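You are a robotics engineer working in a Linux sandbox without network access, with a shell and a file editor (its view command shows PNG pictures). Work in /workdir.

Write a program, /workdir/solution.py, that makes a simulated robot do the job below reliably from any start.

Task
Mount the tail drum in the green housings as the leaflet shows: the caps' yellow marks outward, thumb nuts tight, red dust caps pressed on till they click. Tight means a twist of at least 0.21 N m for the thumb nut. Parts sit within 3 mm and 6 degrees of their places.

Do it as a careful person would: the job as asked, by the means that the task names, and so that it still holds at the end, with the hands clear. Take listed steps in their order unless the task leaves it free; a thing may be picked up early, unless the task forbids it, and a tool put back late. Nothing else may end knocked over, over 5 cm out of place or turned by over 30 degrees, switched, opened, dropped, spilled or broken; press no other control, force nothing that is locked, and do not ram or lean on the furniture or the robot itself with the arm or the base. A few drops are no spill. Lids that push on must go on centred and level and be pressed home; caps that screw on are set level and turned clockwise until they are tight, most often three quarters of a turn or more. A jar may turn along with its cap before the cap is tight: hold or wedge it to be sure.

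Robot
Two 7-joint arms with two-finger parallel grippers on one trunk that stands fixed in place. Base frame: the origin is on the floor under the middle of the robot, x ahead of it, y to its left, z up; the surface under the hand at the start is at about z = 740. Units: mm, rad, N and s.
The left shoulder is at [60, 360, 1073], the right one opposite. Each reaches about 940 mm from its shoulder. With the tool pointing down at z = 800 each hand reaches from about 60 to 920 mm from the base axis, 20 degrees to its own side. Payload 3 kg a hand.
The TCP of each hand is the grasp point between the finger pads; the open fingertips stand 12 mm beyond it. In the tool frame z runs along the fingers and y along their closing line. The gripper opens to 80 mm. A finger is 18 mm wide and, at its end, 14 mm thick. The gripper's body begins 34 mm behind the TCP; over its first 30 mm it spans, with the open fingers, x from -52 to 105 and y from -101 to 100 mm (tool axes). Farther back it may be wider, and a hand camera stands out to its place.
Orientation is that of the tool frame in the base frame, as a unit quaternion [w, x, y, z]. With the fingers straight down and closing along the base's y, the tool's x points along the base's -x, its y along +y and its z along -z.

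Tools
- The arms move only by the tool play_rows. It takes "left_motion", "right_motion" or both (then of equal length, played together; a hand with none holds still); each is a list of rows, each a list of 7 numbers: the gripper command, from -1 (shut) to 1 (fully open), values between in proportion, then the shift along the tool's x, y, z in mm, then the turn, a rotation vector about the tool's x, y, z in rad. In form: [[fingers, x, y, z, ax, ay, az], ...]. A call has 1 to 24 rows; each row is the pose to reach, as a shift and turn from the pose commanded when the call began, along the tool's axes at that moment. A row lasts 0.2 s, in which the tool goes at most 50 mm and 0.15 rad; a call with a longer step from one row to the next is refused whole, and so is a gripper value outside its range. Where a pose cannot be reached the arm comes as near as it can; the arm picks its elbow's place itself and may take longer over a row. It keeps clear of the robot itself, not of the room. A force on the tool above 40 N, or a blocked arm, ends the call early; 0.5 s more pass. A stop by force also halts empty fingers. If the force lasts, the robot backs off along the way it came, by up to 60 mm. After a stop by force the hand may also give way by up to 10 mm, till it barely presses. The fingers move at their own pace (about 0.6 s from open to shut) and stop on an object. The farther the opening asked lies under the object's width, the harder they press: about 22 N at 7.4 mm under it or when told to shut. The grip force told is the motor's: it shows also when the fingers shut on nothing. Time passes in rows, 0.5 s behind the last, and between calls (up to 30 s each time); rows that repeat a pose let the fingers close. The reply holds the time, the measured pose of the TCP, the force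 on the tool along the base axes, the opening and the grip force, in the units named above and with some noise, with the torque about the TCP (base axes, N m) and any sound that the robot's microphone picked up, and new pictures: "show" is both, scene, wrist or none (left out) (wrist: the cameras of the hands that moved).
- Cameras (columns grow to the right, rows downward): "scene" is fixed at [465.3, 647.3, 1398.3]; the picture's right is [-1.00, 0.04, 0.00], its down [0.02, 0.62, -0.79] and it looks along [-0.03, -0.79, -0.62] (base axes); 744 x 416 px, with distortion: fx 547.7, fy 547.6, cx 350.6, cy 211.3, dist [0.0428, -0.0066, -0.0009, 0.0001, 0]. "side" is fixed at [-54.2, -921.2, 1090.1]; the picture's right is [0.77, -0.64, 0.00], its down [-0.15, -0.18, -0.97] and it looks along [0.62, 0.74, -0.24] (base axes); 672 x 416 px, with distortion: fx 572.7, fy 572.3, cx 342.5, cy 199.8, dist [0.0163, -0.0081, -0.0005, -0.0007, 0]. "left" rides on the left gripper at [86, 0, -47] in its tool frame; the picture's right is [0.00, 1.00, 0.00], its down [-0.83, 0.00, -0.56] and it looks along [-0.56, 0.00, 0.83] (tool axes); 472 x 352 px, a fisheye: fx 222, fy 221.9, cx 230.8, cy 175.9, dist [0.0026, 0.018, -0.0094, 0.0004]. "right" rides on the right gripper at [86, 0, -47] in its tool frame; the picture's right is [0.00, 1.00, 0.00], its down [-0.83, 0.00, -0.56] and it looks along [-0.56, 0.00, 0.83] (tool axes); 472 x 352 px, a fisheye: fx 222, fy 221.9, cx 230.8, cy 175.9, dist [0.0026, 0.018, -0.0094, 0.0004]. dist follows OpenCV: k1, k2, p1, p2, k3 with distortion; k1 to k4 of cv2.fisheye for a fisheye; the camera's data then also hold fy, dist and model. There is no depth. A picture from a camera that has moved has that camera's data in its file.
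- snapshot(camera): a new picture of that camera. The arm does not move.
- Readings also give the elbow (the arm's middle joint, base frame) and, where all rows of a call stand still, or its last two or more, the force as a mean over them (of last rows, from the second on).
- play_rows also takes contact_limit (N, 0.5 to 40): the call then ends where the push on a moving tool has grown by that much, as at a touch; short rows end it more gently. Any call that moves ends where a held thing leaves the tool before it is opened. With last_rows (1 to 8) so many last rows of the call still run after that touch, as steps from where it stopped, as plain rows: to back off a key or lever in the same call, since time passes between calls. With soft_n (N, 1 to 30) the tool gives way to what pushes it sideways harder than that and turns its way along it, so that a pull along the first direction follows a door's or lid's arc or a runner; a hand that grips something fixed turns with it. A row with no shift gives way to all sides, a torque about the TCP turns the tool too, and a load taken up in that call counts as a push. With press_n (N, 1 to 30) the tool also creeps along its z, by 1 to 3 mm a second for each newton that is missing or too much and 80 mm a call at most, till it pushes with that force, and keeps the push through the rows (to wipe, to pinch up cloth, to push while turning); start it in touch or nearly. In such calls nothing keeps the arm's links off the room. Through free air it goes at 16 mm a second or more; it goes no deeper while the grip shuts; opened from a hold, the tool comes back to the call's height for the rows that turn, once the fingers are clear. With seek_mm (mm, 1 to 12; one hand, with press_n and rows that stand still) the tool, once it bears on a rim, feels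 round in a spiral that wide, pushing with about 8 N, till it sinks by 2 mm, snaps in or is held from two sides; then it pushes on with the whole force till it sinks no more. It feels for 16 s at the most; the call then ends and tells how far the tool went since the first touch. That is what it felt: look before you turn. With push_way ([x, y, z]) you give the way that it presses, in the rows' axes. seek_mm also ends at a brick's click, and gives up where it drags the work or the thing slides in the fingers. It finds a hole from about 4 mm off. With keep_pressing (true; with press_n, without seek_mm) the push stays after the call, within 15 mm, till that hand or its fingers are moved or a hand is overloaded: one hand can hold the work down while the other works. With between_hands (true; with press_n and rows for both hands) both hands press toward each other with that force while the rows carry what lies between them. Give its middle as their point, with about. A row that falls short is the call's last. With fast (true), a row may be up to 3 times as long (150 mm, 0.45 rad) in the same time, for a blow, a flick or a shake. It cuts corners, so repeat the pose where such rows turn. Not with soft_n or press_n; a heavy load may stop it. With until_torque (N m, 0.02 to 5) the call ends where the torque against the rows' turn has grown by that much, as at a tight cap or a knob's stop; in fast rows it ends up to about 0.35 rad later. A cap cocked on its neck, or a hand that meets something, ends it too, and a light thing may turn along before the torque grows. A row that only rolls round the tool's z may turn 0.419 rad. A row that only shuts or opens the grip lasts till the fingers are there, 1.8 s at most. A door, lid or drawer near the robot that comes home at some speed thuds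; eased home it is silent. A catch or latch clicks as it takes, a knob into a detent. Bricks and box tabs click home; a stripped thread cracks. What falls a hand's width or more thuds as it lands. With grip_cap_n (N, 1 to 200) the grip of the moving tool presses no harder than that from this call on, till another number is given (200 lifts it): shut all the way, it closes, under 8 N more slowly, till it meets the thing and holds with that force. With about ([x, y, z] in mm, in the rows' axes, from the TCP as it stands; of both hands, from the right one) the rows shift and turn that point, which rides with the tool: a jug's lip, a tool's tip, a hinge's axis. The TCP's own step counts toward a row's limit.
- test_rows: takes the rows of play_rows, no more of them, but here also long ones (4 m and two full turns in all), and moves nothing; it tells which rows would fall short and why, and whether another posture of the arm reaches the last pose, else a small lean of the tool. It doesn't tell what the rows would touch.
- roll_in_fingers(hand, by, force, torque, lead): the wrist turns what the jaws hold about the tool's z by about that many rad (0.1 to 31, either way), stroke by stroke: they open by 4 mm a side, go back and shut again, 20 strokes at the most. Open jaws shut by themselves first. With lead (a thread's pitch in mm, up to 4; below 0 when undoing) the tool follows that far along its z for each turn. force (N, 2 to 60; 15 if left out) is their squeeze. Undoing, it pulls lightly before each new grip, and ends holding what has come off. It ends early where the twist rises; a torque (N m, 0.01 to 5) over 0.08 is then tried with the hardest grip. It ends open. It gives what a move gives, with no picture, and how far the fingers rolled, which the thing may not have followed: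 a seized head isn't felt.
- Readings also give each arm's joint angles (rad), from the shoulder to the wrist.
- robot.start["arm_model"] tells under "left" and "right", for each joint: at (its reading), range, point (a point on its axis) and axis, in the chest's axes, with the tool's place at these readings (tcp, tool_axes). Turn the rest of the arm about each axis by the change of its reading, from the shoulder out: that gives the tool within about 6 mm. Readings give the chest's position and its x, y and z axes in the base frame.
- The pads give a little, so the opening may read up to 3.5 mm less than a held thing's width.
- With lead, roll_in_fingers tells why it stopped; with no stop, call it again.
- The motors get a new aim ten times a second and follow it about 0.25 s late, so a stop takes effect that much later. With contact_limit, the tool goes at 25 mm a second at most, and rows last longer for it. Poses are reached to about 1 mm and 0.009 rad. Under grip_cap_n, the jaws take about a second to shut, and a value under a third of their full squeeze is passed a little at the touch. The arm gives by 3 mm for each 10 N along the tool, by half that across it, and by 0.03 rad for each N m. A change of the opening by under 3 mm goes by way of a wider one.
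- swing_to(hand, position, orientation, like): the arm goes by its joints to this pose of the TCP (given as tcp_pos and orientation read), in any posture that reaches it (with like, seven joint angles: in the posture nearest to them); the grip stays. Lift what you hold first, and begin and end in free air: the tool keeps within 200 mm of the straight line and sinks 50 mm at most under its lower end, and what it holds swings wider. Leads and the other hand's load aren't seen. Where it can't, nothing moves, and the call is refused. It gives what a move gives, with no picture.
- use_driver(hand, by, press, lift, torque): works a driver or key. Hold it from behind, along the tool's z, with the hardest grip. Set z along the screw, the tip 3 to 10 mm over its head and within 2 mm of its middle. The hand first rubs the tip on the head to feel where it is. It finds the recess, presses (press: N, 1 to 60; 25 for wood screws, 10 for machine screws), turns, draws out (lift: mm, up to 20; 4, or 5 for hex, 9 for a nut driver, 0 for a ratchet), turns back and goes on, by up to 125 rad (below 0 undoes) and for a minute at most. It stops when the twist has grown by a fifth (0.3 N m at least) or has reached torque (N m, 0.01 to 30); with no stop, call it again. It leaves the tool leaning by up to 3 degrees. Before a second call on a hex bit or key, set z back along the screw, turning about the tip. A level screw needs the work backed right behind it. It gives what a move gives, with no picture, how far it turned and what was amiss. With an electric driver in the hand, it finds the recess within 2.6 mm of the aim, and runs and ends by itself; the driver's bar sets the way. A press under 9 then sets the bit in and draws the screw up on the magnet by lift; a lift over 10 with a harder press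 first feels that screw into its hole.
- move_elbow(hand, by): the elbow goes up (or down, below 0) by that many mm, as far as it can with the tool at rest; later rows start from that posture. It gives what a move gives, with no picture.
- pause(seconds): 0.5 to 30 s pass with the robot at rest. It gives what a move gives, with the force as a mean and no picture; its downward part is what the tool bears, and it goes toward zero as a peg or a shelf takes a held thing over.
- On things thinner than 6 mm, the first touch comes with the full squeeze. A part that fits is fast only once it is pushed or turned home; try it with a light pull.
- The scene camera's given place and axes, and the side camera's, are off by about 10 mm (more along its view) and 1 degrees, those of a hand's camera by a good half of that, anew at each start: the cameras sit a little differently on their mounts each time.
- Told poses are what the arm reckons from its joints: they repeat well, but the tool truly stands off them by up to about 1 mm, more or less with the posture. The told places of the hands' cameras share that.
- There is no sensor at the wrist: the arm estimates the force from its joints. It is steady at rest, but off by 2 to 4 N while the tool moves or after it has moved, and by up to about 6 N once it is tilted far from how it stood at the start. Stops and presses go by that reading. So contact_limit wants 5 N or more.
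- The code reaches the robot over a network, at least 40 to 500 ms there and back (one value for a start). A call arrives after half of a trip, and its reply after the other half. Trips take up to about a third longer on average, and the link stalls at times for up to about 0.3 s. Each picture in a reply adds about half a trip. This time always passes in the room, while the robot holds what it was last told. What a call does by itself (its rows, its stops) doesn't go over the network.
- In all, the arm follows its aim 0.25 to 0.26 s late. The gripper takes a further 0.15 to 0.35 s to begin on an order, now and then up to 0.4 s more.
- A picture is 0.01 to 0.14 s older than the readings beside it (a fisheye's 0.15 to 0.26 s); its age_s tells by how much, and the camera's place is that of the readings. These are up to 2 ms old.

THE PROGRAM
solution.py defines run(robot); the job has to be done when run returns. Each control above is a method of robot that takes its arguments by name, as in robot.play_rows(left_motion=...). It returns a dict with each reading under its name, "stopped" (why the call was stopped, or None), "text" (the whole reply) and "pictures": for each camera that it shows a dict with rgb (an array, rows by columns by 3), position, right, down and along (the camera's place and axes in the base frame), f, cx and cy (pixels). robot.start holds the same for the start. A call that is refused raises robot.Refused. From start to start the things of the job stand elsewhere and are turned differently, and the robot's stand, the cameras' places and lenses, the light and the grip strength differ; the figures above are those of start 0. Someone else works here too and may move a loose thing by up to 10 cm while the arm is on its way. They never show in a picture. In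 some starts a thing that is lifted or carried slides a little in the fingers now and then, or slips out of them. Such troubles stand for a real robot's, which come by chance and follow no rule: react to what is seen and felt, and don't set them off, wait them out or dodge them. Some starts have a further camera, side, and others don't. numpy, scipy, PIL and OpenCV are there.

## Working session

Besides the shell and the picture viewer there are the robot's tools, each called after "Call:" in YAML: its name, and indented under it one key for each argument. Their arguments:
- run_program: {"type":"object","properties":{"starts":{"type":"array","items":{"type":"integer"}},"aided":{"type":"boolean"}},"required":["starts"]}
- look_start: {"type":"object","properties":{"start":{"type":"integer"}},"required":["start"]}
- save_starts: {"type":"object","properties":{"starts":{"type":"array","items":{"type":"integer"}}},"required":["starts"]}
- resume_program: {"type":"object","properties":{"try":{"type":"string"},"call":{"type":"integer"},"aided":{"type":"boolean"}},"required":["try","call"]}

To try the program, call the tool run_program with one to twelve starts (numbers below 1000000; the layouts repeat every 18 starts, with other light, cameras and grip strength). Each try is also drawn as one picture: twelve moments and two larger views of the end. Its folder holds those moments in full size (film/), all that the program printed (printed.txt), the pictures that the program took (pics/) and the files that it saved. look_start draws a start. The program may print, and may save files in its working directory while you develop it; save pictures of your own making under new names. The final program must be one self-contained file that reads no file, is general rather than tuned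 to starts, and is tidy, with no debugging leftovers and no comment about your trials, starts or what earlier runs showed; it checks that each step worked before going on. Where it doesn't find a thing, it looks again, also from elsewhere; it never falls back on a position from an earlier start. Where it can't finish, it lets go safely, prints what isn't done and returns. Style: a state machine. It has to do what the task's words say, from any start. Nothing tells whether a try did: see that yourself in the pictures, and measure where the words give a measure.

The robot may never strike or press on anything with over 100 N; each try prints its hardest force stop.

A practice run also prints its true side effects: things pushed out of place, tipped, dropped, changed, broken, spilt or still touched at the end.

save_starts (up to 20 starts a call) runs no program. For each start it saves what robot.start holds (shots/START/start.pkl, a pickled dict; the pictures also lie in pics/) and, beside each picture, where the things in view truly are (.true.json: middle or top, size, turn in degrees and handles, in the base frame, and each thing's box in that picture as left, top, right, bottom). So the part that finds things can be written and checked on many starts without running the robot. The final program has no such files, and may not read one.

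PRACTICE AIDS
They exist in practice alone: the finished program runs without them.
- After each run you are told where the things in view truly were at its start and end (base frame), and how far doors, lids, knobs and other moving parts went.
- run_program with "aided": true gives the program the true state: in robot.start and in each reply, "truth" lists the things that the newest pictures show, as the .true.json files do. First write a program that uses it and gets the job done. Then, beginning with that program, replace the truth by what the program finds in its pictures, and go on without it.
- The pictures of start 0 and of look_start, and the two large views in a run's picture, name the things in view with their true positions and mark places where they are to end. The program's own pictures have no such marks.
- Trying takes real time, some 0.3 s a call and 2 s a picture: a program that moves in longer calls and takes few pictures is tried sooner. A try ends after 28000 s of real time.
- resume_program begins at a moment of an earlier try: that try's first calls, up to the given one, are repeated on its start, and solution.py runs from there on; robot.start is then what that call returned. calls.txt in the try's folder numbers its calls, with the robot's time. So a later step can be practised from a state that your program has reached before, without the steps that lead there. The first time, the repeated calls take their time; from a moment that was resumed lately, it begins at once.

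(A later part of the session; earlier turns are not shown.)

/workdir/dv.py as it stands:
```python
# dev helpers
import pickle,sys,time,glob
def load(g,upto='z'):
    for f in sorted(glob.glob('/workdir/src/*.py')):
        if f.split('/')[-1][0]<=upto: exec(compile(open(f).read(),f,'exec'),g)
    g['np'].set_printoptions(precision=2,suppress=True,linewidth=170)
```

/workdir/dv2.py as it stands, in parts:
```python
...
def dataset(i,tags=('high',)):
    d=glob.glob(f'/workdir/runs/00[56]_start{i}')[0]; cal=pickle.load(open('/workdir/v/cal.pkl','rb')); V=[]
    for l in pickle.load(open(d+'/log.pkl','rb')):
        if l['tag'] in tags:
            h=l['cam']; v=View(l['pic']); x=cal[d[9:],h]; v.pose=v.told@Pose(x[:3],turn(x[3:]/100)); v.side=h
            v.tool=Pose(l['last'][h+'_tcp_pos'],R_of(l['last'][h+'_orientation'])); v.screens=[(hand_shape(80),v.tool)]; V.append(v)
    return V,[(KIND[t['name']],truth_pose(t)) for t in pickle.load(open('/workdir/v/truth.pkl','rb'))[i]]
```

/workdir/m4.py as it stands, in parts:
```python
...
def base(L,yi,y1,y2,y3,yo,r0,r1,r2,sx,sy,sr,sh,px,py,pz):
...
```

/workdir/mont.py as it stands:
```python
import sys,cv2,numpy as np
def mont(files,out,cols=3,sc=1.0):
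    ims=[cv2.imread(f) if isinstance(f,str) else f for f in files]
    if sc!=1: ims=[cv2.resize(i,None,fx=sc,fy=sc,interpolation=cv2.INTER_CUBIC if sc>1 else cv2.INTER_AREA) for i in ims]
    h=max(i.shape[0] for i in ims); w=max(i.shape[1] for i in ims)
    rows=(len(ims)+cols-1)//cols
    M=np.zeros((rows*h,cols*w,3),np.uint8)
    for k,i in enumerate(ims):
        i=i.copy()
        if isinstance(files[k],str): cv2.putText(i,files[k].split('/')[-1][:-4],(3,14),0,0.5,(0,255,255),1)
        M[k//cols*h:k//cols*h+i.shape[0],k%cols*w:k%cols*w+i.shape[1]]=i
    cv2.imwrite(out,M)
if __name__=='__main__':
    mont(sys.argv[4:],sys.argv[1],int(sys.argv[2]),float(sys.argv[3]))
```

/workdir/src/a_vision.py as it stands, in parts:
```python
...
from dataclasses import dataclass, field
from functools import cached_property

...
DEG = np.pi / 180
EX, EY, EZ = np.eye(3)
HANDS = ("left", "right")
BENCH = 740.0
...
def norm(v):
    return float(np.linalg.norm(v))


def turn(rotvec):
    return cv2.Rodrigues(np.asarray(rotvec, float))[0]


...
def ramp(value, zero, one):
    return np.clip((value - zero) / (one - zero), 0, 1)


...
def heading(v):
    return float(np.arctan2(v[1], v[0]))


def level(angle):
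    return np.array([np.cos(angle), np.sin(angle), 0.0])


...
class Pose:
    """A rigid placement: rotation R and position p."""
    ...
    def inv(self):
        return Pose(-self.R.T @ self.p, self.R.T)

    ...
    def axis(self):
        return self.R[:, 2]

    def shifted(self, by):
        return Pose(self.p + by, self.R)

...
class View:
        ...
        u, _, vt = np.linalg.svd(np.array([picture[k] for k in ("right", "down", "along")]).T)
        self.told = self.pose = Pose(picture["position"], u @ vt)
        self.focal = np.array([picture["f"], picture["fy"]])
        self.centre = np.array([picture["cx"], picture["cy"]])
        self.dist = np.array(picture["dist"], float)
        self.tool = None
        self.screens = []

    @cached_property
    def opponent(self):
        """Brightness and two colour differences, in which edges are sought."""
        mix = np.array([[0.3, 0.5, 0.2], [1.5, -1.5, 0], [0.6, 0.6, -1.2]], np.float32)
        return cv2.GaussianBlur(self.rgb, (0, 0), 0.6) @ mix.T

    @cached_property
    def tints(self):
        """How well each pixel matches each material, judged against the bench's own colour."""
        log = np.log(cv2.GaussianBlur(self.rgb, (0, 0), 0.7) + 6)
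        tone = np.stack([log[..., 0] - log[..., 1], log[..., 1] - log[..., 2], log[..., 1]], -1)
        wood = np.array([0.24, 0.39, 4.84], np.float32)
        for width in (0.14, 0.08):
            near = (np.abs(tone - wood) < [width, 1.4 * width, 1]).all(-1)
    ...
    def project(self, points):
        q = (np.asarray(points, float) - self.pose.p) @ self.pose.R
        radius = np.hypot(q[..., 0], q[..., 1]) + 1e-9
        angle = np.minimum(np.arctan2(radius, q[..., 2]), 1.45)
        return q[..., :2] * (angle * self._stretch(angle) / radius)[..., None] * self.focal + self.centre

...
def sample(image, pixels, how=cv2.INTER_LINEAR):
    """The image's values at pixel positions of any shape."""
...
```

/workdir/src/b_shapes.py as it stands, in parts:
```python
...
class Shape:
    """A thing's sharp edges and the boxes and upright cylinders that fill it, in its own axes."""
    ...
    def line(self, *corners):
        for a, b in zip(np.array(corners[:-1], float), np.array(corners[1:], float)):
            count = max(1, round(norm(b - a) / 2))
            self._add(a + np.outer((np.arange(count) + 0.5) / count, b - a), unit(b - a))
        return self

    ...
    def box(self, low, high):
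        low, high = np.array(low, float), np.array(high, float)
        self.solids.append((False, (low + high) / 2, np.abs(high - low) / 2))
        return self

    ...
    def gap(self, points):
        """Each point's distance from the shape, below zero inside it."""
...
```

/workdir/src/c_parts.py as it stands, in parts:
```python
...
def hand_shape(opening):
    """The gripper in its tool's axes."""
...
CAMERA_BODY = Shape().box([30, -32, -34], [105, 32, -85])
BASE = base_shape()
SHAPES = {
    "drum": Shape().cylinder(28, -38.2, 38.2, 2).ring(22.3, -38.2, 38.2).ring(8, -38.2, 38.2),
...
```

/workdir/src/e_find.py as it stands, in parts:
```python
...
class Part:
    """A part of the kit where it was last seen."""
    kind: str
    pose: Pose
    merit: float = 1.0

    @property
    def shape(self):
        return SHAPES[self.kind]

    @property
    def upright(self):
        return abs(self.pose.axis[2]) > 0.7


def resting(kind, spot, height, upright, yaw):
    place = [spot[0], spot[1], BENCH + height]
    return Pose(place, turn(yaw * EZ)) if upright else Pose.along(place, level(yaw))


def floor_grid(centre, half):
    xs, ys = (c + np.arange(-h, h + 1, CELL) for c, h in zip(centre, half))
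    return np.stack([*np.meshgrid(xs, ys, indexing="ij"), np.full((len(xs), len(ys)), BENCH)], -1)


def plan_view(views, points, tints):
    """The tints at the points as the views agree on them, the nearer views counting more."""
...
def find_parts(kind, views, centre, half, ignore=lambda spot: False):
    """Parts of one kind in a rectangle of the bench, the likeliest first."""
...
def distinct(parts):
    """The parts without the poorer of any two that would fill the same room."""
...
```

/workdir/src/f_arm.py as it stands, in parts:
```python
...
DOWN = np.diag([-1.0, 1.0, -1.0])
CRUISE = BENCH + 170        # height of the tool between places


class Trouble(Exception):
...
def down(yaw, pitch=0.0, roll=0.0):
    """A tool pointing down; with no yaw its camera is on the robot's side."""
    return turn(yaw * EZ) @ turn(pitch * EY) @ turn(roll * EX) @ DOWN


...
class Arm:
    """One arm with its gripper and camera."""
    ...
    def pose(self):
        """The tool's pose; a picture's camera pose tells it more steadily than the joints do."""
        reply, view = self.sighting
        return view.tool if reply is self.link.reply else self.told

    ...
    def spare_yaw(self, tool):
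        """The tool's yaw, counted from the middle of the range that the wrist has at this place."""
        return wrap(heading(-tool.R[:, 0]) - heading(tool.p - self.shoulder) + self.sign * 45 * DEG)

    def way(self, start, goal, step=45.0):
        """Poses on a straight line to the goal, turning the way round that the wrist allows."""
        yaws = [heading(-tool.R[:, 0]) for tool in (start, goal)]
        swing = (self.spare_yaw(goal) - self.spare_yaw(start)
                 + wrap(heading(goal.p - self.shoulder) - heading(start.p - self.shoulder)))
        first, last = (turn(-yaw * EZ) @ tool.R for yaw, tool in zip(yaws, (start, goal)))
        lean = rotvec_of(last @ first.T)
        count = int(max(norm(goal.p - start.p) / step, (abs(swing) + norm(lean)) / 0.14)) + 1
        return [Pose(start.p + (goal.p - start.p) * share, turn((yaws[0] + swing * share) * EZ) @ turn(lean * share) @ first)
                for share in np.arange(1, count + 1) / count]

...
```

View /workdir/v/a.png

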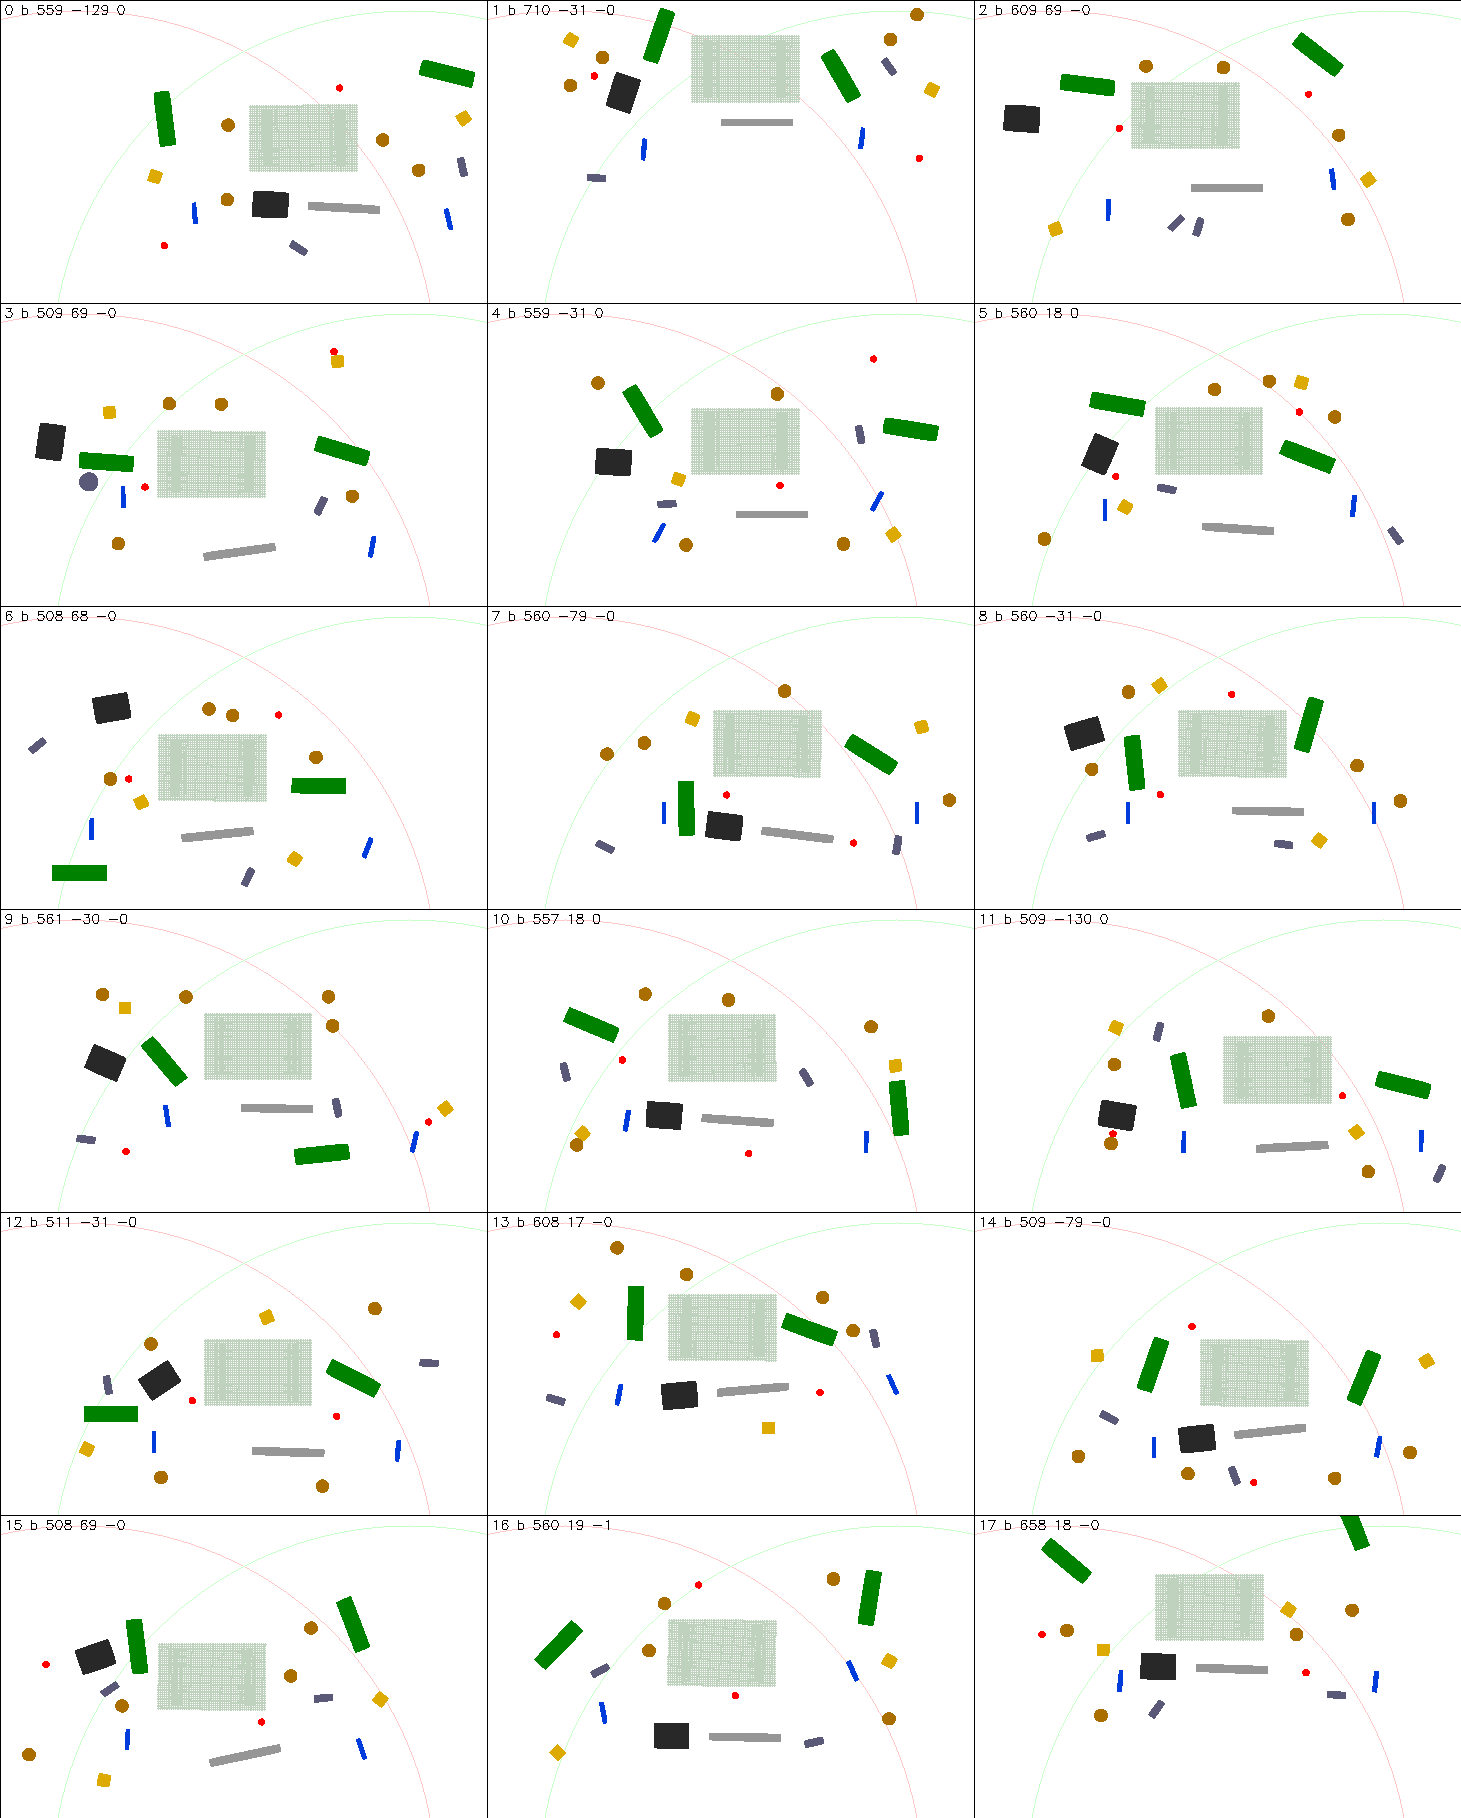

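```bash
cd /workdir; cat > ortho.py <<'E'
from dv import *; load(globals()); exec(open('dv2.py').read())
ims=[]
for i in (4,5,7,9,13,16):
    V,T=dataset(i)
    for k,p in T:
        if k not in('disc',): continue
        a=p.axis*np.sign(p.axis[1]); b=np.cross(a,EZ)
        s=np.arange(-130,170,0.7); t=np.arange(-60,60,0.7)
        G=np.array([*p.p[:2],BENCH+3])+(-s[None,:,None]+40)*a+(-t[:,None,None])*b
        c=np.array([*p.p[:2],BENCH])+50*a
        v=min([v for v in V if sample(v.clear,v.project(G[::8,::8])).mean()>.8] or V,key=lambda v:norm(v.pose.p-c))
        im=np.ascontiguousarray((255*(sample(v.rgb,v.project(G),cv2.INTER_CUBIC).clip(0,255)/255)**.9).astype(np.uint8)[:,:,::-1])
        for q in range(-50,170,50): u=int((170-q)/.7); cv2.line(im,(u,0),(u,8),(255,255,0)); cv2.putText(im,str(q),(u+2,12),0,.35,(255,255,0))
        for q in (-25,0,25): u=int((60-q)/.7); cv2.line(im,(0,u),(8,u),(255,255,0))
        cv2.putText(im,str(i),(2,165),0,.5,(0,255,255)); ims.append(im)
mont(ims,'v/a.png',3)
E
python ortho.py
```

```text
(no output)
```

View /workdir/v/a.png

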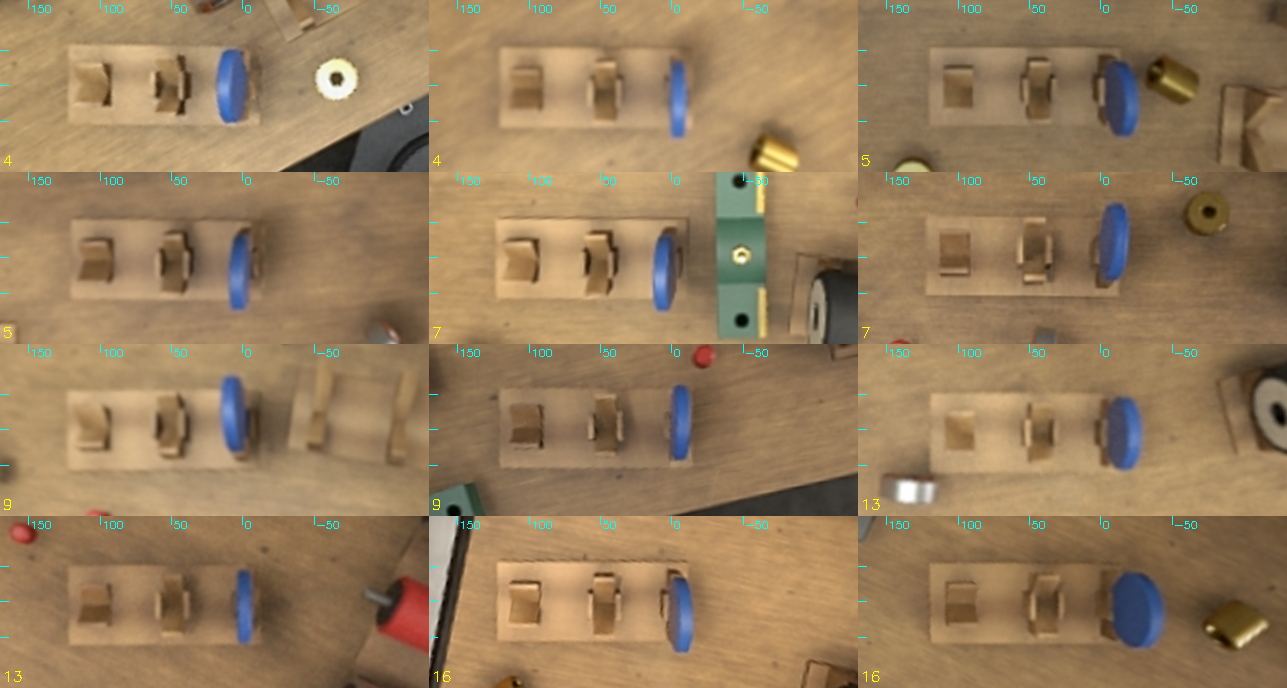

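```bash
cd /workdir; ls shots | head -3; python -c "
import pickle,numpy as np
s=pickle.load(open('shots/0/start.pkl','rb'))
m=s['arm_model']['left']
print(type(m), m.keys() if hasattr(m,'keys') else '')
for k,v in (m.items() if hasattr(m,'items') else enumerate(m)):
    if isinstance(v,list) and isinstance(v[0],dict):
        for j in v: print(j)
    else: print(k,v)
import glob
for d in sorted(glob.glob('shots/*'))[:18]:
    s=pickle.load(open(d+'/start.pkl','rb')); print(d[6:],s['left_tcp_pos'],s['right_tcp_pos'],s['chest position'],end=' | ')
"
```

```text
0
1
10
<class 'dict'> dict_keys(['at', 'range', 'point', 'axis', 'slides', 'tcp', 'tool_axes'])
at [0.53058, 0.34662, 0.13823, 1.5516, -0.04957, 1.24686, 0.67701]
range [[-2.86234, 2.86234], [-1.72788, 1.72788], [-2.86234, 2.86234], [0.10472, 3.03687], [-2.86234, 2.86234], [-0.57596, 3.12414], [-3.64774, 2.07694]]
point [[60.0, 360.0, 0.0], [60.0, 360.0, 0.0], [152.6, 305.7, 297.2], [213.1, 257.0, 269.5], [520.0, 15.9, 225.3], [520.0, 15.9, 225.3], [588.6, -39.2, 118.3]]
axis [[0.0, 0.0, -1.0], [0.506, 0.8625, 0.0], [-0.293, 0.1719, -0.9405], [0.613, 0.7887, -0.0468], [-0.7393, 0.5934, 0.3183], [0.626, 0.7798, 0.0002], [-0.0001, -0.0002, 1.0]]
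slides [False, False, False, False, False, False, False]
tcp [588.6, -39.2, 18.3]
tool_axes [[-1.0, -0.0006, -0.0001], [-0.0006, 1.0, 0.0002], [0.0001, 0.0002, -1.0]]
0 [588.6, -39.0, 1091.6] [434.8, -380.4, 1034.6] [-0.1, -0.0, 1073.0] | 1 [616.3, 257.3, 1070.9] [641.5, -257.9, 1092.5] [0.2, 0.0, 1073.0] | 10 [482.8, 176.3, 1031.9] [567.1, -184.2, 1057.4] [0.1, -0.1, 1072.9] | 11 [520.6, 123.9, 1099.8] [605.0, -325.4, 1074.2] [-0.1, -0.0, 1072.9] | 12 [499.3, 204.0, 1012.0] [511.4, -197.5, 989.8] [0.0, -0.1, 1073.1] | 13 [624.4, 277.5, 1089.1] [577.4, -209.7, 1060.3] [0.1, 0.1, 1073.1] | 14 [480.5, 67.3, 996.6] [497.5, -350.7, 1087.3] [-0.0, 0.0, 1073.0] | 15 [538.8, 219.7, 1002.8] [559.9, -175.5, 1071.5] [0.3, -0.0, 1072.8] | 16 [548.2, 210.4, 1045.2] [573.2, -319.3, 1070.6] [-0.0, 0.1, 1073.1] | 17 [642.5, 244.2, 1088.0] [532.8, -229.8, 1064.4] [-0.1, -0.1, 1072.9] | 2 [475.0, 195.2, 1004.3] [548.7, -210.3, 1024.3] [0.1, 0.1, 1072.9] | 3 [485.7, 243.4, 1018.2] [499.0, -134.4, 1085.0] [0.0, 0.1, 1073.2] | 4 [547.4, 213.1, 1043.4] [481.2, -213.3, 1075.6] [0.0, -0.1, 1073.1] | 5 [519.3, 160.8, 1041.1] [551.7, -236.7, 1052.7] [-0.1, -0.0, 1072.9] | 6 [473.2, 296.3, 1086.4] [405.7, -57.4, 1070.9] [-0.0, -0.0, 1073.1] | 7 [603.3, 130.9, 1071.7] [491.0, -294.3, 1061.1] [0.2, 0.1, 1073.0] | 8 [547.9, 192.2, 987.0] [637.2, -197.2, 1056.6] [0.3, -0.1, 1072.8] | 9 [546.1, 167.1, 1007.4] [597.2, -271.3, 1092.8] [-0.1, -0.1, 1072.9] | 
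```

```bash
cd /workdir; cat > src/g_bench.py <<'E'


# ---------------------------------------------------------------- what lies on the bench, and how to take it

PAD_END = 9.5               # how far the pads reach beyond the TCP
PLAY = 4.5                  # between an open finger and what it is to take
FLAT_PITCH = 30 * DEG       # of a tool that takes a flat-lying ring to thread it
RINGS = ("spacer", "bearing")
GRIP_HEIGHTS = {"drum": 2, "shaft": 2, "spacer": 1, "bearing": 0, "disc": 23, "cap": 26, "nut": 9.5, "dust cap": 5}
# The cardboard trays look like the bench. Each runs from under its part toward the robot's left.
TRAYS = {
    "shaft": Shape().box([-26, -95, 0], [26, 210, 3]).box([-24, -66, 0], [24, -50, 30])
    .box([-24, 50, 0], [24, 66, 30]).box([-26, 125, 0], [26, 195, 30]),
    "disc": Shape().box([-28, -12, 0], [28, 122, 3]).box([-20, -9, 0], [20, 9, 32])
    .box([-20, 36, 0], [20, 58, 30]).box([-15, 90, 0], [15, 112, 24]),
}


@lru_cache
def hand_points(opening):
    """Points on the fingers and on the underside of the hand."""
    cloud = np.vstack([hand_shape(opening).cloud, CAMERA_BODY.cloud[::2]])
    return cloud[cloud[:, 2] > -34.5][::2]


@dataclass
class Grasp:
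    """A way to take a part: the tool's pose, the part's width between the pads, and how awkward it is."""
    arm: Arm
    part: Part
    tool: Pose
    width: float
    cost: float = 0.0

    @property
    def opening(self):
        return min(80.0, self.width + 2 * PLAY)


def holds(part, to_mount):
    """Tool poses and widths for a part; only some of them hold it the way in which it is mounted."""
    radius, half = SIZES[part.kind]
    height, pitches = GRIP_HEIGHTS[part.kind], (0,) if to_mount else (0, 15 * DEG, -15 * DEG)
    if part.kind == "cap":
        ways = [(heading(part.pose.R[:, 0]) + k * np.pi, 2 * half) for k in (0, 1)]
    elif part.upright:
        ways = [(yaw, 2 * radius) for yaw in np.arange(0, 360, 15) * DEG]
        if part.kind not in ("nut", "dust cap"):
            height, pitches = half - 7, (FLAT_PITCH,) if to_mount else (0,)
    else:
        across = [(heading(part.pose.axis) + k * np.pi, 2 * radius) for k in (0, 1)]
        by_faces = [(yaw + np.pi / 2, 2 * half) for yaw, _ in across]
        ways = by_faces if part.kind == "disc" else across + by_faces * (part.kind in RINGS and not to_mount)
    for (yaw, width), pitch in itertools.product(ways, pitches):
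        lowest = BENCH + 3 + PAD_END * np.cos(pitch) + 9 * abs(np.sin(pitch))
        yield Pose([*part.pose.p[:2], max(part.pose.p[2] + height, lowest)], down(yaw, pitch)), width


class Bench:
    """The base, the parts that are mounted on it, and the loose things round it."""

    def __init__(self, base):
        self.base = base
        self.mounted, self.loose, self.trays, self.views = [], [], [], []

    def on_base(self, spot):
        return bool((np.abs(self.base.inv(spot)[:2]) < [70, 115]).all())

    def take_stock(self, views, wanted):
        """Finds the loose parts anew; wanted tells how many of each kind there should be."""
        self.views = list(views)
        middle = self.base.p[:2] - [70, 0]
        found = distinct([part for kind in wanted if wanted[kind] > 0
                          for part in find_parts(kind, views, middle, (300, 480), self.on_base)])
        self.loose = [part for kind in wanted
                      for part in [part for part in found if part.kind == kind and part.merit > 0.12][:wanted[kind]]]
        for part in self.loose:
            self.note_tray(part)

    def note_tray(self, part):
        if part.kind in TRAYS and part.pose.p[2] > BENCH + 20:
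            leftward = heading(part.pose.axis * np.sign(part.pose.axis[1]))
            place = Pose([*part.pose.p[:2], BENCH], turn((leftward - np.pi / 2) * EZ))
            self.trays = [tray for tray in self.trays if norm(tray[1].p - place.p) > 30] + [(TRAYS[part.kind], place)]

    def things(self, but=None):
        parts = [(part.shape, part.pose) for part in self.mounted + self.loose if part is not but]
        return [(BASE, self.base)] + self.trays + parts

    def room(self, points, but=None):
        """How far each point is from the nearest known thing, up to 60 mm."""
        gaps = np.full(len(points), 60.0)
        for shape, pose in self.things(but):
            local = pose.inv(points)
            near = ((local > shape.bounds[0] - 60) & (local < shape.bounds[1] + 60)).all(1)
            gaps[near] = np.minimum(gaps[near], shape.gap(local[near]))
        return gaps

    def seen_through(self, points):
        """For each point, how surely some picture shows bare wood behind it."""
        wood = [sample(view.tints["wood"] * view.clear, view.project(points)) for view in self.views]
        return np.max(wood, 0)

    def awkwardness(self, arm, tool, opening, but=None):
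        """Zero for a tool pose with room and reach to spare, above 5 where the hand would touch something."""
        if not arm.reaches(tool):
            return np.inf
        points = tool(hand_points(opening))
        gaps = self.room(points, but)
        far_side = points[::5, 0] > self.base.p[0] - 100
        unknown = far_side & (gaps[::5] > 25) & (points[::5, 2] > BENCH + 25) & (self.seen_through(points[::5]) < 0.5)
        return (max(0, 6 - gaps.min()) + 25 * unknown.mean() + 2 * ramp(arm.stretch(tool), 680, FULL_STRETCH)
                + (arm.spare_yaw(tool) / 2) ** 2 + 2 * (1 + tool.axis[2]))

    def grasps(self, parts, arms, to_mount=True):
        """All the ways for these arms to take one of these parts, the best first."""
        grasps = [Grasp(arm, part, *hold) for part in parts for arm in arms for hold in holds(part, to_mount)]
        for grasp in grasps:
            grasp.cost = self.awkwardness(grasp.arm, grasp.tool, grasp.opening, grasp.part) + grasp.part.misses(grasp.tool)
        return sorted((grasp for grasp in grasps if np.isfinite(grasp.cost)), key=lambda grasp: grasp.cost)

    def free_spots(self, part, arms, toward):
        """Places of bare bench for this part that all these arms reach, the best first."""
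        spots = floor_grid(self.base.p[:2] - [50, 0], (210, 400))[::4, ::4].reshape(-1, 3)
        spots = spots[[all(arm.stretch(Pose(spot + 20 * EZ, DOWN)) < 690 for arm in arms) for spot in spots]]
        radius = SIZES[part.kind][0] if part.kind != "shaft" else SIZES["shaft"][1]
        ring = np.array([level(angle) * (radius + out) for angle in np.arange(12) * 30 * DEG for out in (-10, 10, 25)])
        wood = plan_view(self.views, spots[:, None] + ring, ["wood"])[0].mean(1)
        score = (np.minimum(self.room(spots + 2 * EZ, part) - radius, 30) + 0.4 * self.room(spots + 70 * EZ, part)
                 + 60 * wood + 0.03 * spots @ toward)
        return spots[np.argsort(-score)]
E
python - <<'E'
import re
def sub(f,a,b,n=1):
    s=open(f).read(); assert a in s,(f,a); open(f,'w').write(s.replace(a,b,n))
sub('/workdir/src/a_vision.py','from functools import cached_property','from functools import cached_property, lru_cache')
sub('/workdir/src/b_shapes.py','''    @cached_property
    def core(self):''','''    @cached_property
    def bounds(self):
        return self.cloud.min(0), self.cloud.max(0)

    @cached_property
    def core(self):''')
sub('/workdir/src/c_parts.py','SHAPES = {','''SIZES = {"drum": (28, 38.2), "shaft": (8, 78), "spacer": (13, 12.5), "bearing": (20, 7), "disc": (23, 4),
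         "cap": (58, 16), "nut": (14, 7.5), "dust cap": (7, 8)}     # radius and half length
SHAPES = {''')
sub('/workdir/src/e_find.py','''    merit: float = 1.0
''','''    merit: float = 1.0
    failed: list = field(default_factory=list)      # tool poses at which taking it did not work
''')
sub('/workdir/src/e_find.py','''        return abs(self.pose.axis[2]) > 0.7

''','''        return abs(self.pose.axis[2]) > 0.7

    def misses(self, tool):
        """A cost for the failed tries that had the fingers about where this tool pose has them."""
        return 3.0 * sum(norm(other.p - tool.p) < 8 and abs(other.R[:, 1] @ tool.R[:, 1]) > 0.9 for other in self.failed)

''')
sub('/workdir/src/f_arm.py','''CRUISE = BENCH + 170        # height of the tool between places
''','''CRUISE = BENCH + 170        # height of the tool between places
FULL_STRETCH = 716.0        # from the shoulder to the wrist
''')
sub('/workdir/src/f_arm.py','''    def way(self, start''','''    def stretch(self, tool):
        """How far the wrist must be from the shoulder for this tool pose."""
        flange = tool([0, 0, -207]) - self.shoulder
        return float(np.hypot(flange @ tool.axis, norm(np.cross(flange, tool.axis)) - 88))

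    def reaches(self, tool):
        return self.stretch(tool) < FULL_STRETCH and abs(self.spare_yaw(tool)) < 155 * DEG

    def way(self, start''')
E
cat > tg.py <<'E'
from dv import *; load(globals(),'g'); exec(open('dv2.py').read())
B=pickle.load(open('v/bases.pkl','rb'))
class FL: reply={'chest position':[0,0,1073],'chest axes':np.eye(3)}
arms=[Arm(FL,s) for s in HANDS]
for i in range(18):
    V,T=dataset(i); b=Bench(Pose(*B[i])); b.views=V; b.loose=[Part(k,p) for k,p in T]; t=time.time()
    for p in b.loose: b.note_tray(p)
    out=[]
    for p in b.loose:
        A=arms[:1] if p.kind=='drum' else arms[1:] if p.kind in('shaft',)+RINGS else arms
        g=b.grasps([p],A)
        if not g or g[0].cost>2.5:
            h=b.grasps([p],arms,False)
            out.append('%s(%d,%d) %s/%s'%(p.kind[:4],*p.pose.p[:2],'%.1f'%g[0].cost if g else '-','%.1f'%h[0].cost if h else 'NONE'))
    s=b.free_spots([p for p in b.loose if p.kind=='bearing'][0],arms,-EY)[0]
    print(i,' '.join(out),'spot',s[:2].round(),'%.0fs'%(time.time()-t))
E
python tg.py
```

```text
0 drum(415,-58) 5.5/2.4 shaf(408,-218) 5.6/4.1 spac(476,193) 8.7/0.1 bear(320,-119) 15.4/0.0 spac(603,-478) 4.0/0.0 cap(700,-442) 3.3/3.3 spot [ 324. -278.] 2s
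1 shaf(594,-57) 5.9/5.1 spac(773,347) -/3.9 spot [ 486. -240.] 1s
2 drum(602,426) 4.1/3.3 spac(362,353) 7.9/5.3 spac(469,-327) 9.9/0.3 nut(716,156) 3.7/3.3 spot [ 589. -198.] 2s
3 drum(558,420) 9.8/9.4 spac(622,292) -/0.4 bear(471,337) 11.0/6.8 dust(460,215) 3.0/2.5 dust(754,-196) 4.4/4.4 spot [ 406. -318.] 2s
4 spac(477,114) 2.7/2.4 bear(423,139) 11.8/6.3 spot [ 563. -216.] 2s
5 spac(416,201) 9.4/3.0 spac(687,-182) 3.9/1.9 dust(483,222) 9.6/5.0 nut(690,-112) 2.7/1.9 spot [ 336. -309.] 3s
6 drum(638,287) 5.8/4.8 spac(433,223) 7.5/0.0 bear(556,449) -/7.3 cap(279,357) 6.6/1.4 spot [ 416. -320.] 2s
7 cap(420,97) 17.5/9.4 bear(340,-362) 9.3/0.3 dust(449,9) 3.7/3.7 spot [ 481. -251.] 2s
8 shaf(414,-109) 7.8/5.9 spac(687,126) 3.6/0.1 bear(360,265) 9.7/1.0 spac(351,-221) 5.2/0.4 cap(602,-198) 6.6/6.6 spot [ 493. -240.] 2s
9 drum(525,301) 2.5/2.1 shaf(426,-72) 6.2/1.0 spac(645,259) -/0.2 spac(426,-438) 10.4/0.5 dust(397,-401) 5.3/0.3 spot [ 458. -299.] 2s
10 spac(372,322) 7.0/6.7 bear(506,360) -/0.1 spot [ 454. -297.] 2s
11 drum(411,219) 5.1/5.0 spac(602,221) 3.5/0.4 spac(375,-301) 7.0/4.8 dust(371,228) 13.9/3.9 nut(350,232) 2.8/1.5 spot [ 274. -267.] 3s
12 spac(344,341) 7.1/3.4 bear(484,296) 3.3/0.8 spac(631,-50) 8.0/1.0 dust(450,112) 3.2/0.1 spot [ 419. -311.] 2s
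13 drum(461,111) 5.3/0.1 shaf(474,-48) 6.0/6.0 spac(665,331) -/0.1 bear(452,381) -/0.1 bear(585,-313) 8.8/0.2 spot [ 529. -250.] 1s
14 spac(548,262) 3.7/0.1 bear(287,-36) 24.9/0.2 spot [ 526. -251.] 2s
15 cap(574,232) 7.6/3.4 spac(459,-297) 8.7/0.5 spot [ 380. -331.] 2s
16 cap(577,374) 2.9/2.3 dust(467,-10) 4.0/0.5 dust(708,70) 4.5/3.2 spot [ 348. -345.] 2s
17 drum(530,129) 5.4/0.1 shaf(525,-31) 8.5/6.9 spac(567,249) 25.4/4.3 bear(438,133) 23.5/8.5 spac(654,-154) 2.8/0.1 bear(469,-258) 9.2/2.7 cap(843,-293) 2.6/1.4 spot [ 447. -178.] 2s
```

```bash
cd /workdir; cat > tg.py <<'E'
from dv import *; load(globals(),'g'); exec(open('dv2.py').read())
B=pickle.load(open('v/bases.pkl','rb'))
class FL: reply={'chest position':[0,0,1073],'chest axes':np.eye(3)}
arms=[Arm(FL,s) for s in HANDS]
def why(b,g):
    P=g.tool(hand_points(g.opening)); best=min((sh.gap(po.inv(P)).min(),n) for n,(sh,po) in enumerate(b.things(g.part)))
    sh,po=b.things(g.part)[best[1]]; nm=([k for k in SHAPES if SHAPES[k] is sh]+['T'+k for k in TRAYS if TRAYS[k] is sh]+['base'])[0]
    hp=hand_points(g.opening)[sh.gap(po.inv(P)).argmin()]
    st=2*ramp(g.arm.stretch(g.tool),680,FULL_STRETCH); yw=(g.arm.spare_yaw(g.tool)/2)**2; cl=max(0,6-best[0])
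    return '%.1f[%s u%.0f]'%(g.cost,'%s %.0f z%.0f'%(nm[:5],best[0],hp[2]) if cl else '',g.cost-cl-st-yw)
for i in range(18):
    V,T=dataset(i); b=Bench(Pose(*B[i])); b.views=V; b.loose=[Part(k,p) for k,p in T]; t=time.time()
    for p in b.loose: b.note_tray(p)
    out=[]
    for p in b.loose:
        A=arms[:1] if p.kind=='drum' else arms[1:] if p.kind in('shaft',) else arms
        g=b.grasps([p],A)
        if not g or g[0].cost>4:
            h=b.grasps([p],arms,False)
            out.append('%s(%d,%d) %s/%s'%(p.kind[:4],*p.pose.p[:2],why(b,g[0]) if g else '-','%.1f'%h[0].cost if h else 'NONE'))
    print(i,' '.join(out))
E
python tg.py
```

```text
0 drum(415,-58) 5.5[base 1 z-34 u0]/2.4 shaf(408,-218) 5.6[base 0 z-34 u-0]/4.1 spac(476,193) 7.9[disc -2 z-34 u0]/0.1 bear(320,-119) 15.4[drum -9 z-34 u0]/0.0 spac(603,-478) 4.0[cap 3 z-34 u0]/0.0
1 shaf(594,-57) 5.9[ u6]/5.1 spac(773,347) 5.2[ u5]/3.9
2 drum(602,426) 4.1[ u4]/3.3 spac(362,353) 7.0[Tdisc -1 z12 u-0]/5.3 spac(469,-327) 9.9[disc -3 z-34 u1]/0.3
3 drum(558,420) 9.8[ u10]/9.4 bear(471,337) 9.4[Tdisc -3 z8 u0]/6.8 dust(754,-196) 4.4[space 3 z-6 u1]/4.4
4 bear(423,139) 11.7[Tshaf -5 z1 u0]/6.3
5 spac(416,201) 9.4[disc -3 z-34 u0]/3.0 dust(483,222) 9.6[disc -3 z-34 u-0]/5.0
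6 drum(638,287) 5.8[ u6]/4.8 spac(433,223) 7.5[base -1 z-34 u0]/0.0 bear(556,449) 10.8[ u10]/7.3 cap(279,357) 6.6[disc -1 z-34 u0]/1.4
7 cap(420,97) 17.5[drum -11 z-34 u-0]/9.4 bear(340,-362) 9.3[disc -3 z-34 u0]/0.3
8 shaf(414,-109) 7.8[base -2 z-34 u-0]/5.9 bear(360,265) 9.5[disc -3 z-34 u0]/1.0 cap(602,-198) 6.6[base 0 z-34 u0]/6.6
9 shaf(426,-72) 6.2[base 1 z-34 u1]/1.0 spac(426,-438) 10.4[disc -4 z-34 u1]/0.5 dust(397,-401) 5.3[disc 1 z-34 u-0]/0.3
10 spac(372,322) 7.0[Tdisc -1 z12 u-0]/6.7
11 drum(411,219) 5.1[dust  2 z12 u1]/5.0 spac(375,-301) 7.0[Tdisc -1 z12 u-0]/4.8 dust(371,228) 13.9[drum -7 z-34 u0]/3.9
12 spac(344,341) 7.1[Tdisc -1 z12 u0]/3.4 spac(631,-50) 8.0[base 0 z-34 u2]/1.0
13 drum(461,111) 5.3[base 1 z-34 u0]/0.1 shaf(474,-48) 6.0[base 1 z-34 u1]/6.0 bear(585,-313) 8.8[disc -3 z-34 u-0]/0.2
14 bear(287,-36) 24.9[drum -19 z-34 u-0]/0.2
15 cap(574,232) 7.6[base -0 z-34 u0]/3.4 spac(459,-297) 8.5[disc -2 z-34 u-0]/0.5
16 dust(708,70) 4.5[ u4]/3.2
17 drum(530,129) 5.4[base 1 z-34 u-0]/0.1 shaf(525,-31) 8.5[base -1 z-34 u1]/6.9 spac(567,249) 23.2[drum -17 z-34 u-0]/4.3 bear(438,133) 22.2[drum -16 z-34 u-0]/8.5 bear(469,-258) 9.2[disc -3 z-34 u-0]/2.7
```

```bash
cd /workdir; python - <<'E'
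s=open('src/g_bench.py').read()
a=s.index('GRIP_HEIGHTS = {'); b=s.index('# The cardboard')
s=s[:a]+'''# How far over a part's origin the TCP may be, the best first: across a lying part, by its faces, round an upright one.
ACROSS = {"drum": (2, 5), "shaft": (2, 5), "spacer": (1, 4.5), "bearing": (0, 4.5)}
BY_FACES = {"spacer": (4, 11), "bearing": (8, 17), "disc": (23,)}
UPRIGHT = {"spacer": (8,), "bearing": (0,), "disc": (0,), "cap": (26, 30), "nut": (9.5,), "dust cap": (5, 9)}
'''+s[b:]
a=s.index('def holds('); b=s.index('class Bench')
s=s[:a]+'''def holds(part, to_mount):
    """Tool poses for a part, with its width and a small cost; only some hold it as it has to be mounted."""
    kind, (radius, half) = part.kind, SIZES[part.kind]
    leans = [(0, 0)] if to_mount else [(0, 0), (15 * DEG, 0), (-15 * DEG, 0)]
    opposite, ways = np.array([0, np.pi]), []
    if kind == "cap":
        ways.append((heading(part.pose.R[:, 0]) + opposite, 2 * half, UPRIGHT[kind], leans))
    elif part.upright:
        leans = [(FLAT_PITCH, 0)] if to_mount and kind in RINGS else leans
        ways.append((np.arange(0, 360, 15) * DEG, 2 * radius, UPRIGHT[kind], leans))
    else:
        yaws = heading(part.pose.axis) + opposite
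        if kind in ACROSS:
            ways.append((yaws, 2 * radius, ACROSS[kind], leans + [(0, roll * DEG) for roll in (-20, -10, 10, 20)]))
        if kind == "disc" or (kind in BY_FACES and not to_mount):
            ways.append((yaws + np.pi / 2, 2 * half, BY_FACES[kind], leans))
    for yaws, width, heights, leans in ways:
        for yaw, height, (pitch, roll) in itertools.product(yaws, heights, leans):
            tool = Pose(part.pose.p - height * down(yaw, 0, roll)[:, 2], down(yaw, pitch, roll))
            dip = BENCH + 2.5 - tool(hand_points(width + 2 * PLAY))[:, 2].min()
            if dip <= 0 or not roll:
                yield tool.shifted(max(dip, 0) * EZ), width, 0.15 * (height - heights[0]) + 2 * abs(pitch) + 2 * abs(roll)


'''+s[b:]
s=s.replace('''    cloud = np.vstack([hand_shape(opening).cloud, CAMERA_BODY.cloud[::2]])
    return cloud[cloud[:, 2] > -34.5][::2]''','''    cloud = np.vstack([hand_shape(opening).cloud, CAMERA_BODY.cloud[::2]])
    return np.minimum(cloud[cloud[:, 2] > -34.5][::2], [np.inf, np.inf, PAD_END])''')
s=s.replace("    cost: float = 0.0\n","    cost: float\n")
s=s.replace("grasp.cost = self.awk","grasp.cost += self.awk").replace(" + 2 * (1 + tool.axis[2]))",")")
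open('src/g_bench.py','w').write(s)
E
time python tg.py
```

```text
0 
1 spac(773,347) 5.2[ u5]/4.2
2 
3 drum(558,420) 9.5[ u9]/9.5 bear(471,337) 10.1[Tdisc -3 z8 u1]/6.8 dust(754,-196) 4.4[space 3 z-6 u1]/4.4
4 bear(423,139) 11.7[Tshaf -5 z1 u0]/0.5
5 spac(416,201) 9.0[disc -2 z-34 u1]/3.5 dust(483,222) 9.6[disc -3 z-34 u-0]/6.0
6 spac(433,223) 7.5[base -1 z-34 u0]/0.0 bear(556,449) 10.8[ u10]/9.7 cap(279,357) 5.3[disc 1 z-34 u1]/1.3
7 cap(420,97) 14.5[drum -7 z-34 u1]/9.8
8 cap(602,-198) 6.6[base 0 z-34 u0]/6.6
9 dust(397,-401) 5.3[disc 1 z-34 u-0]/0.7
10 spac(372,322) 4.5[Tdisc 2 z10 u-0]/4.5
11 dust(371,228) 10.6[drum -3 z-34 u1]/4.0
12 spac(631,-50) 8.0[base 0 z-34 u2]/0.7
13 
14 bear(287,-36) 4.5[drum 3 z-34 u1]/0.2
15 cap(574,232) 7.6[base -0 z-34 u0]/2.6
16 dust(708,70) 4.5[ u4]/3.7
17 spac(567,249) 12.0[drum -5 z-34 u1]/1.7 bear(438,133) 5.7[drum 2 z-34 u1]/1.5
real	0m41.564s
user	0m40.341s
sys	0m0.375s
```

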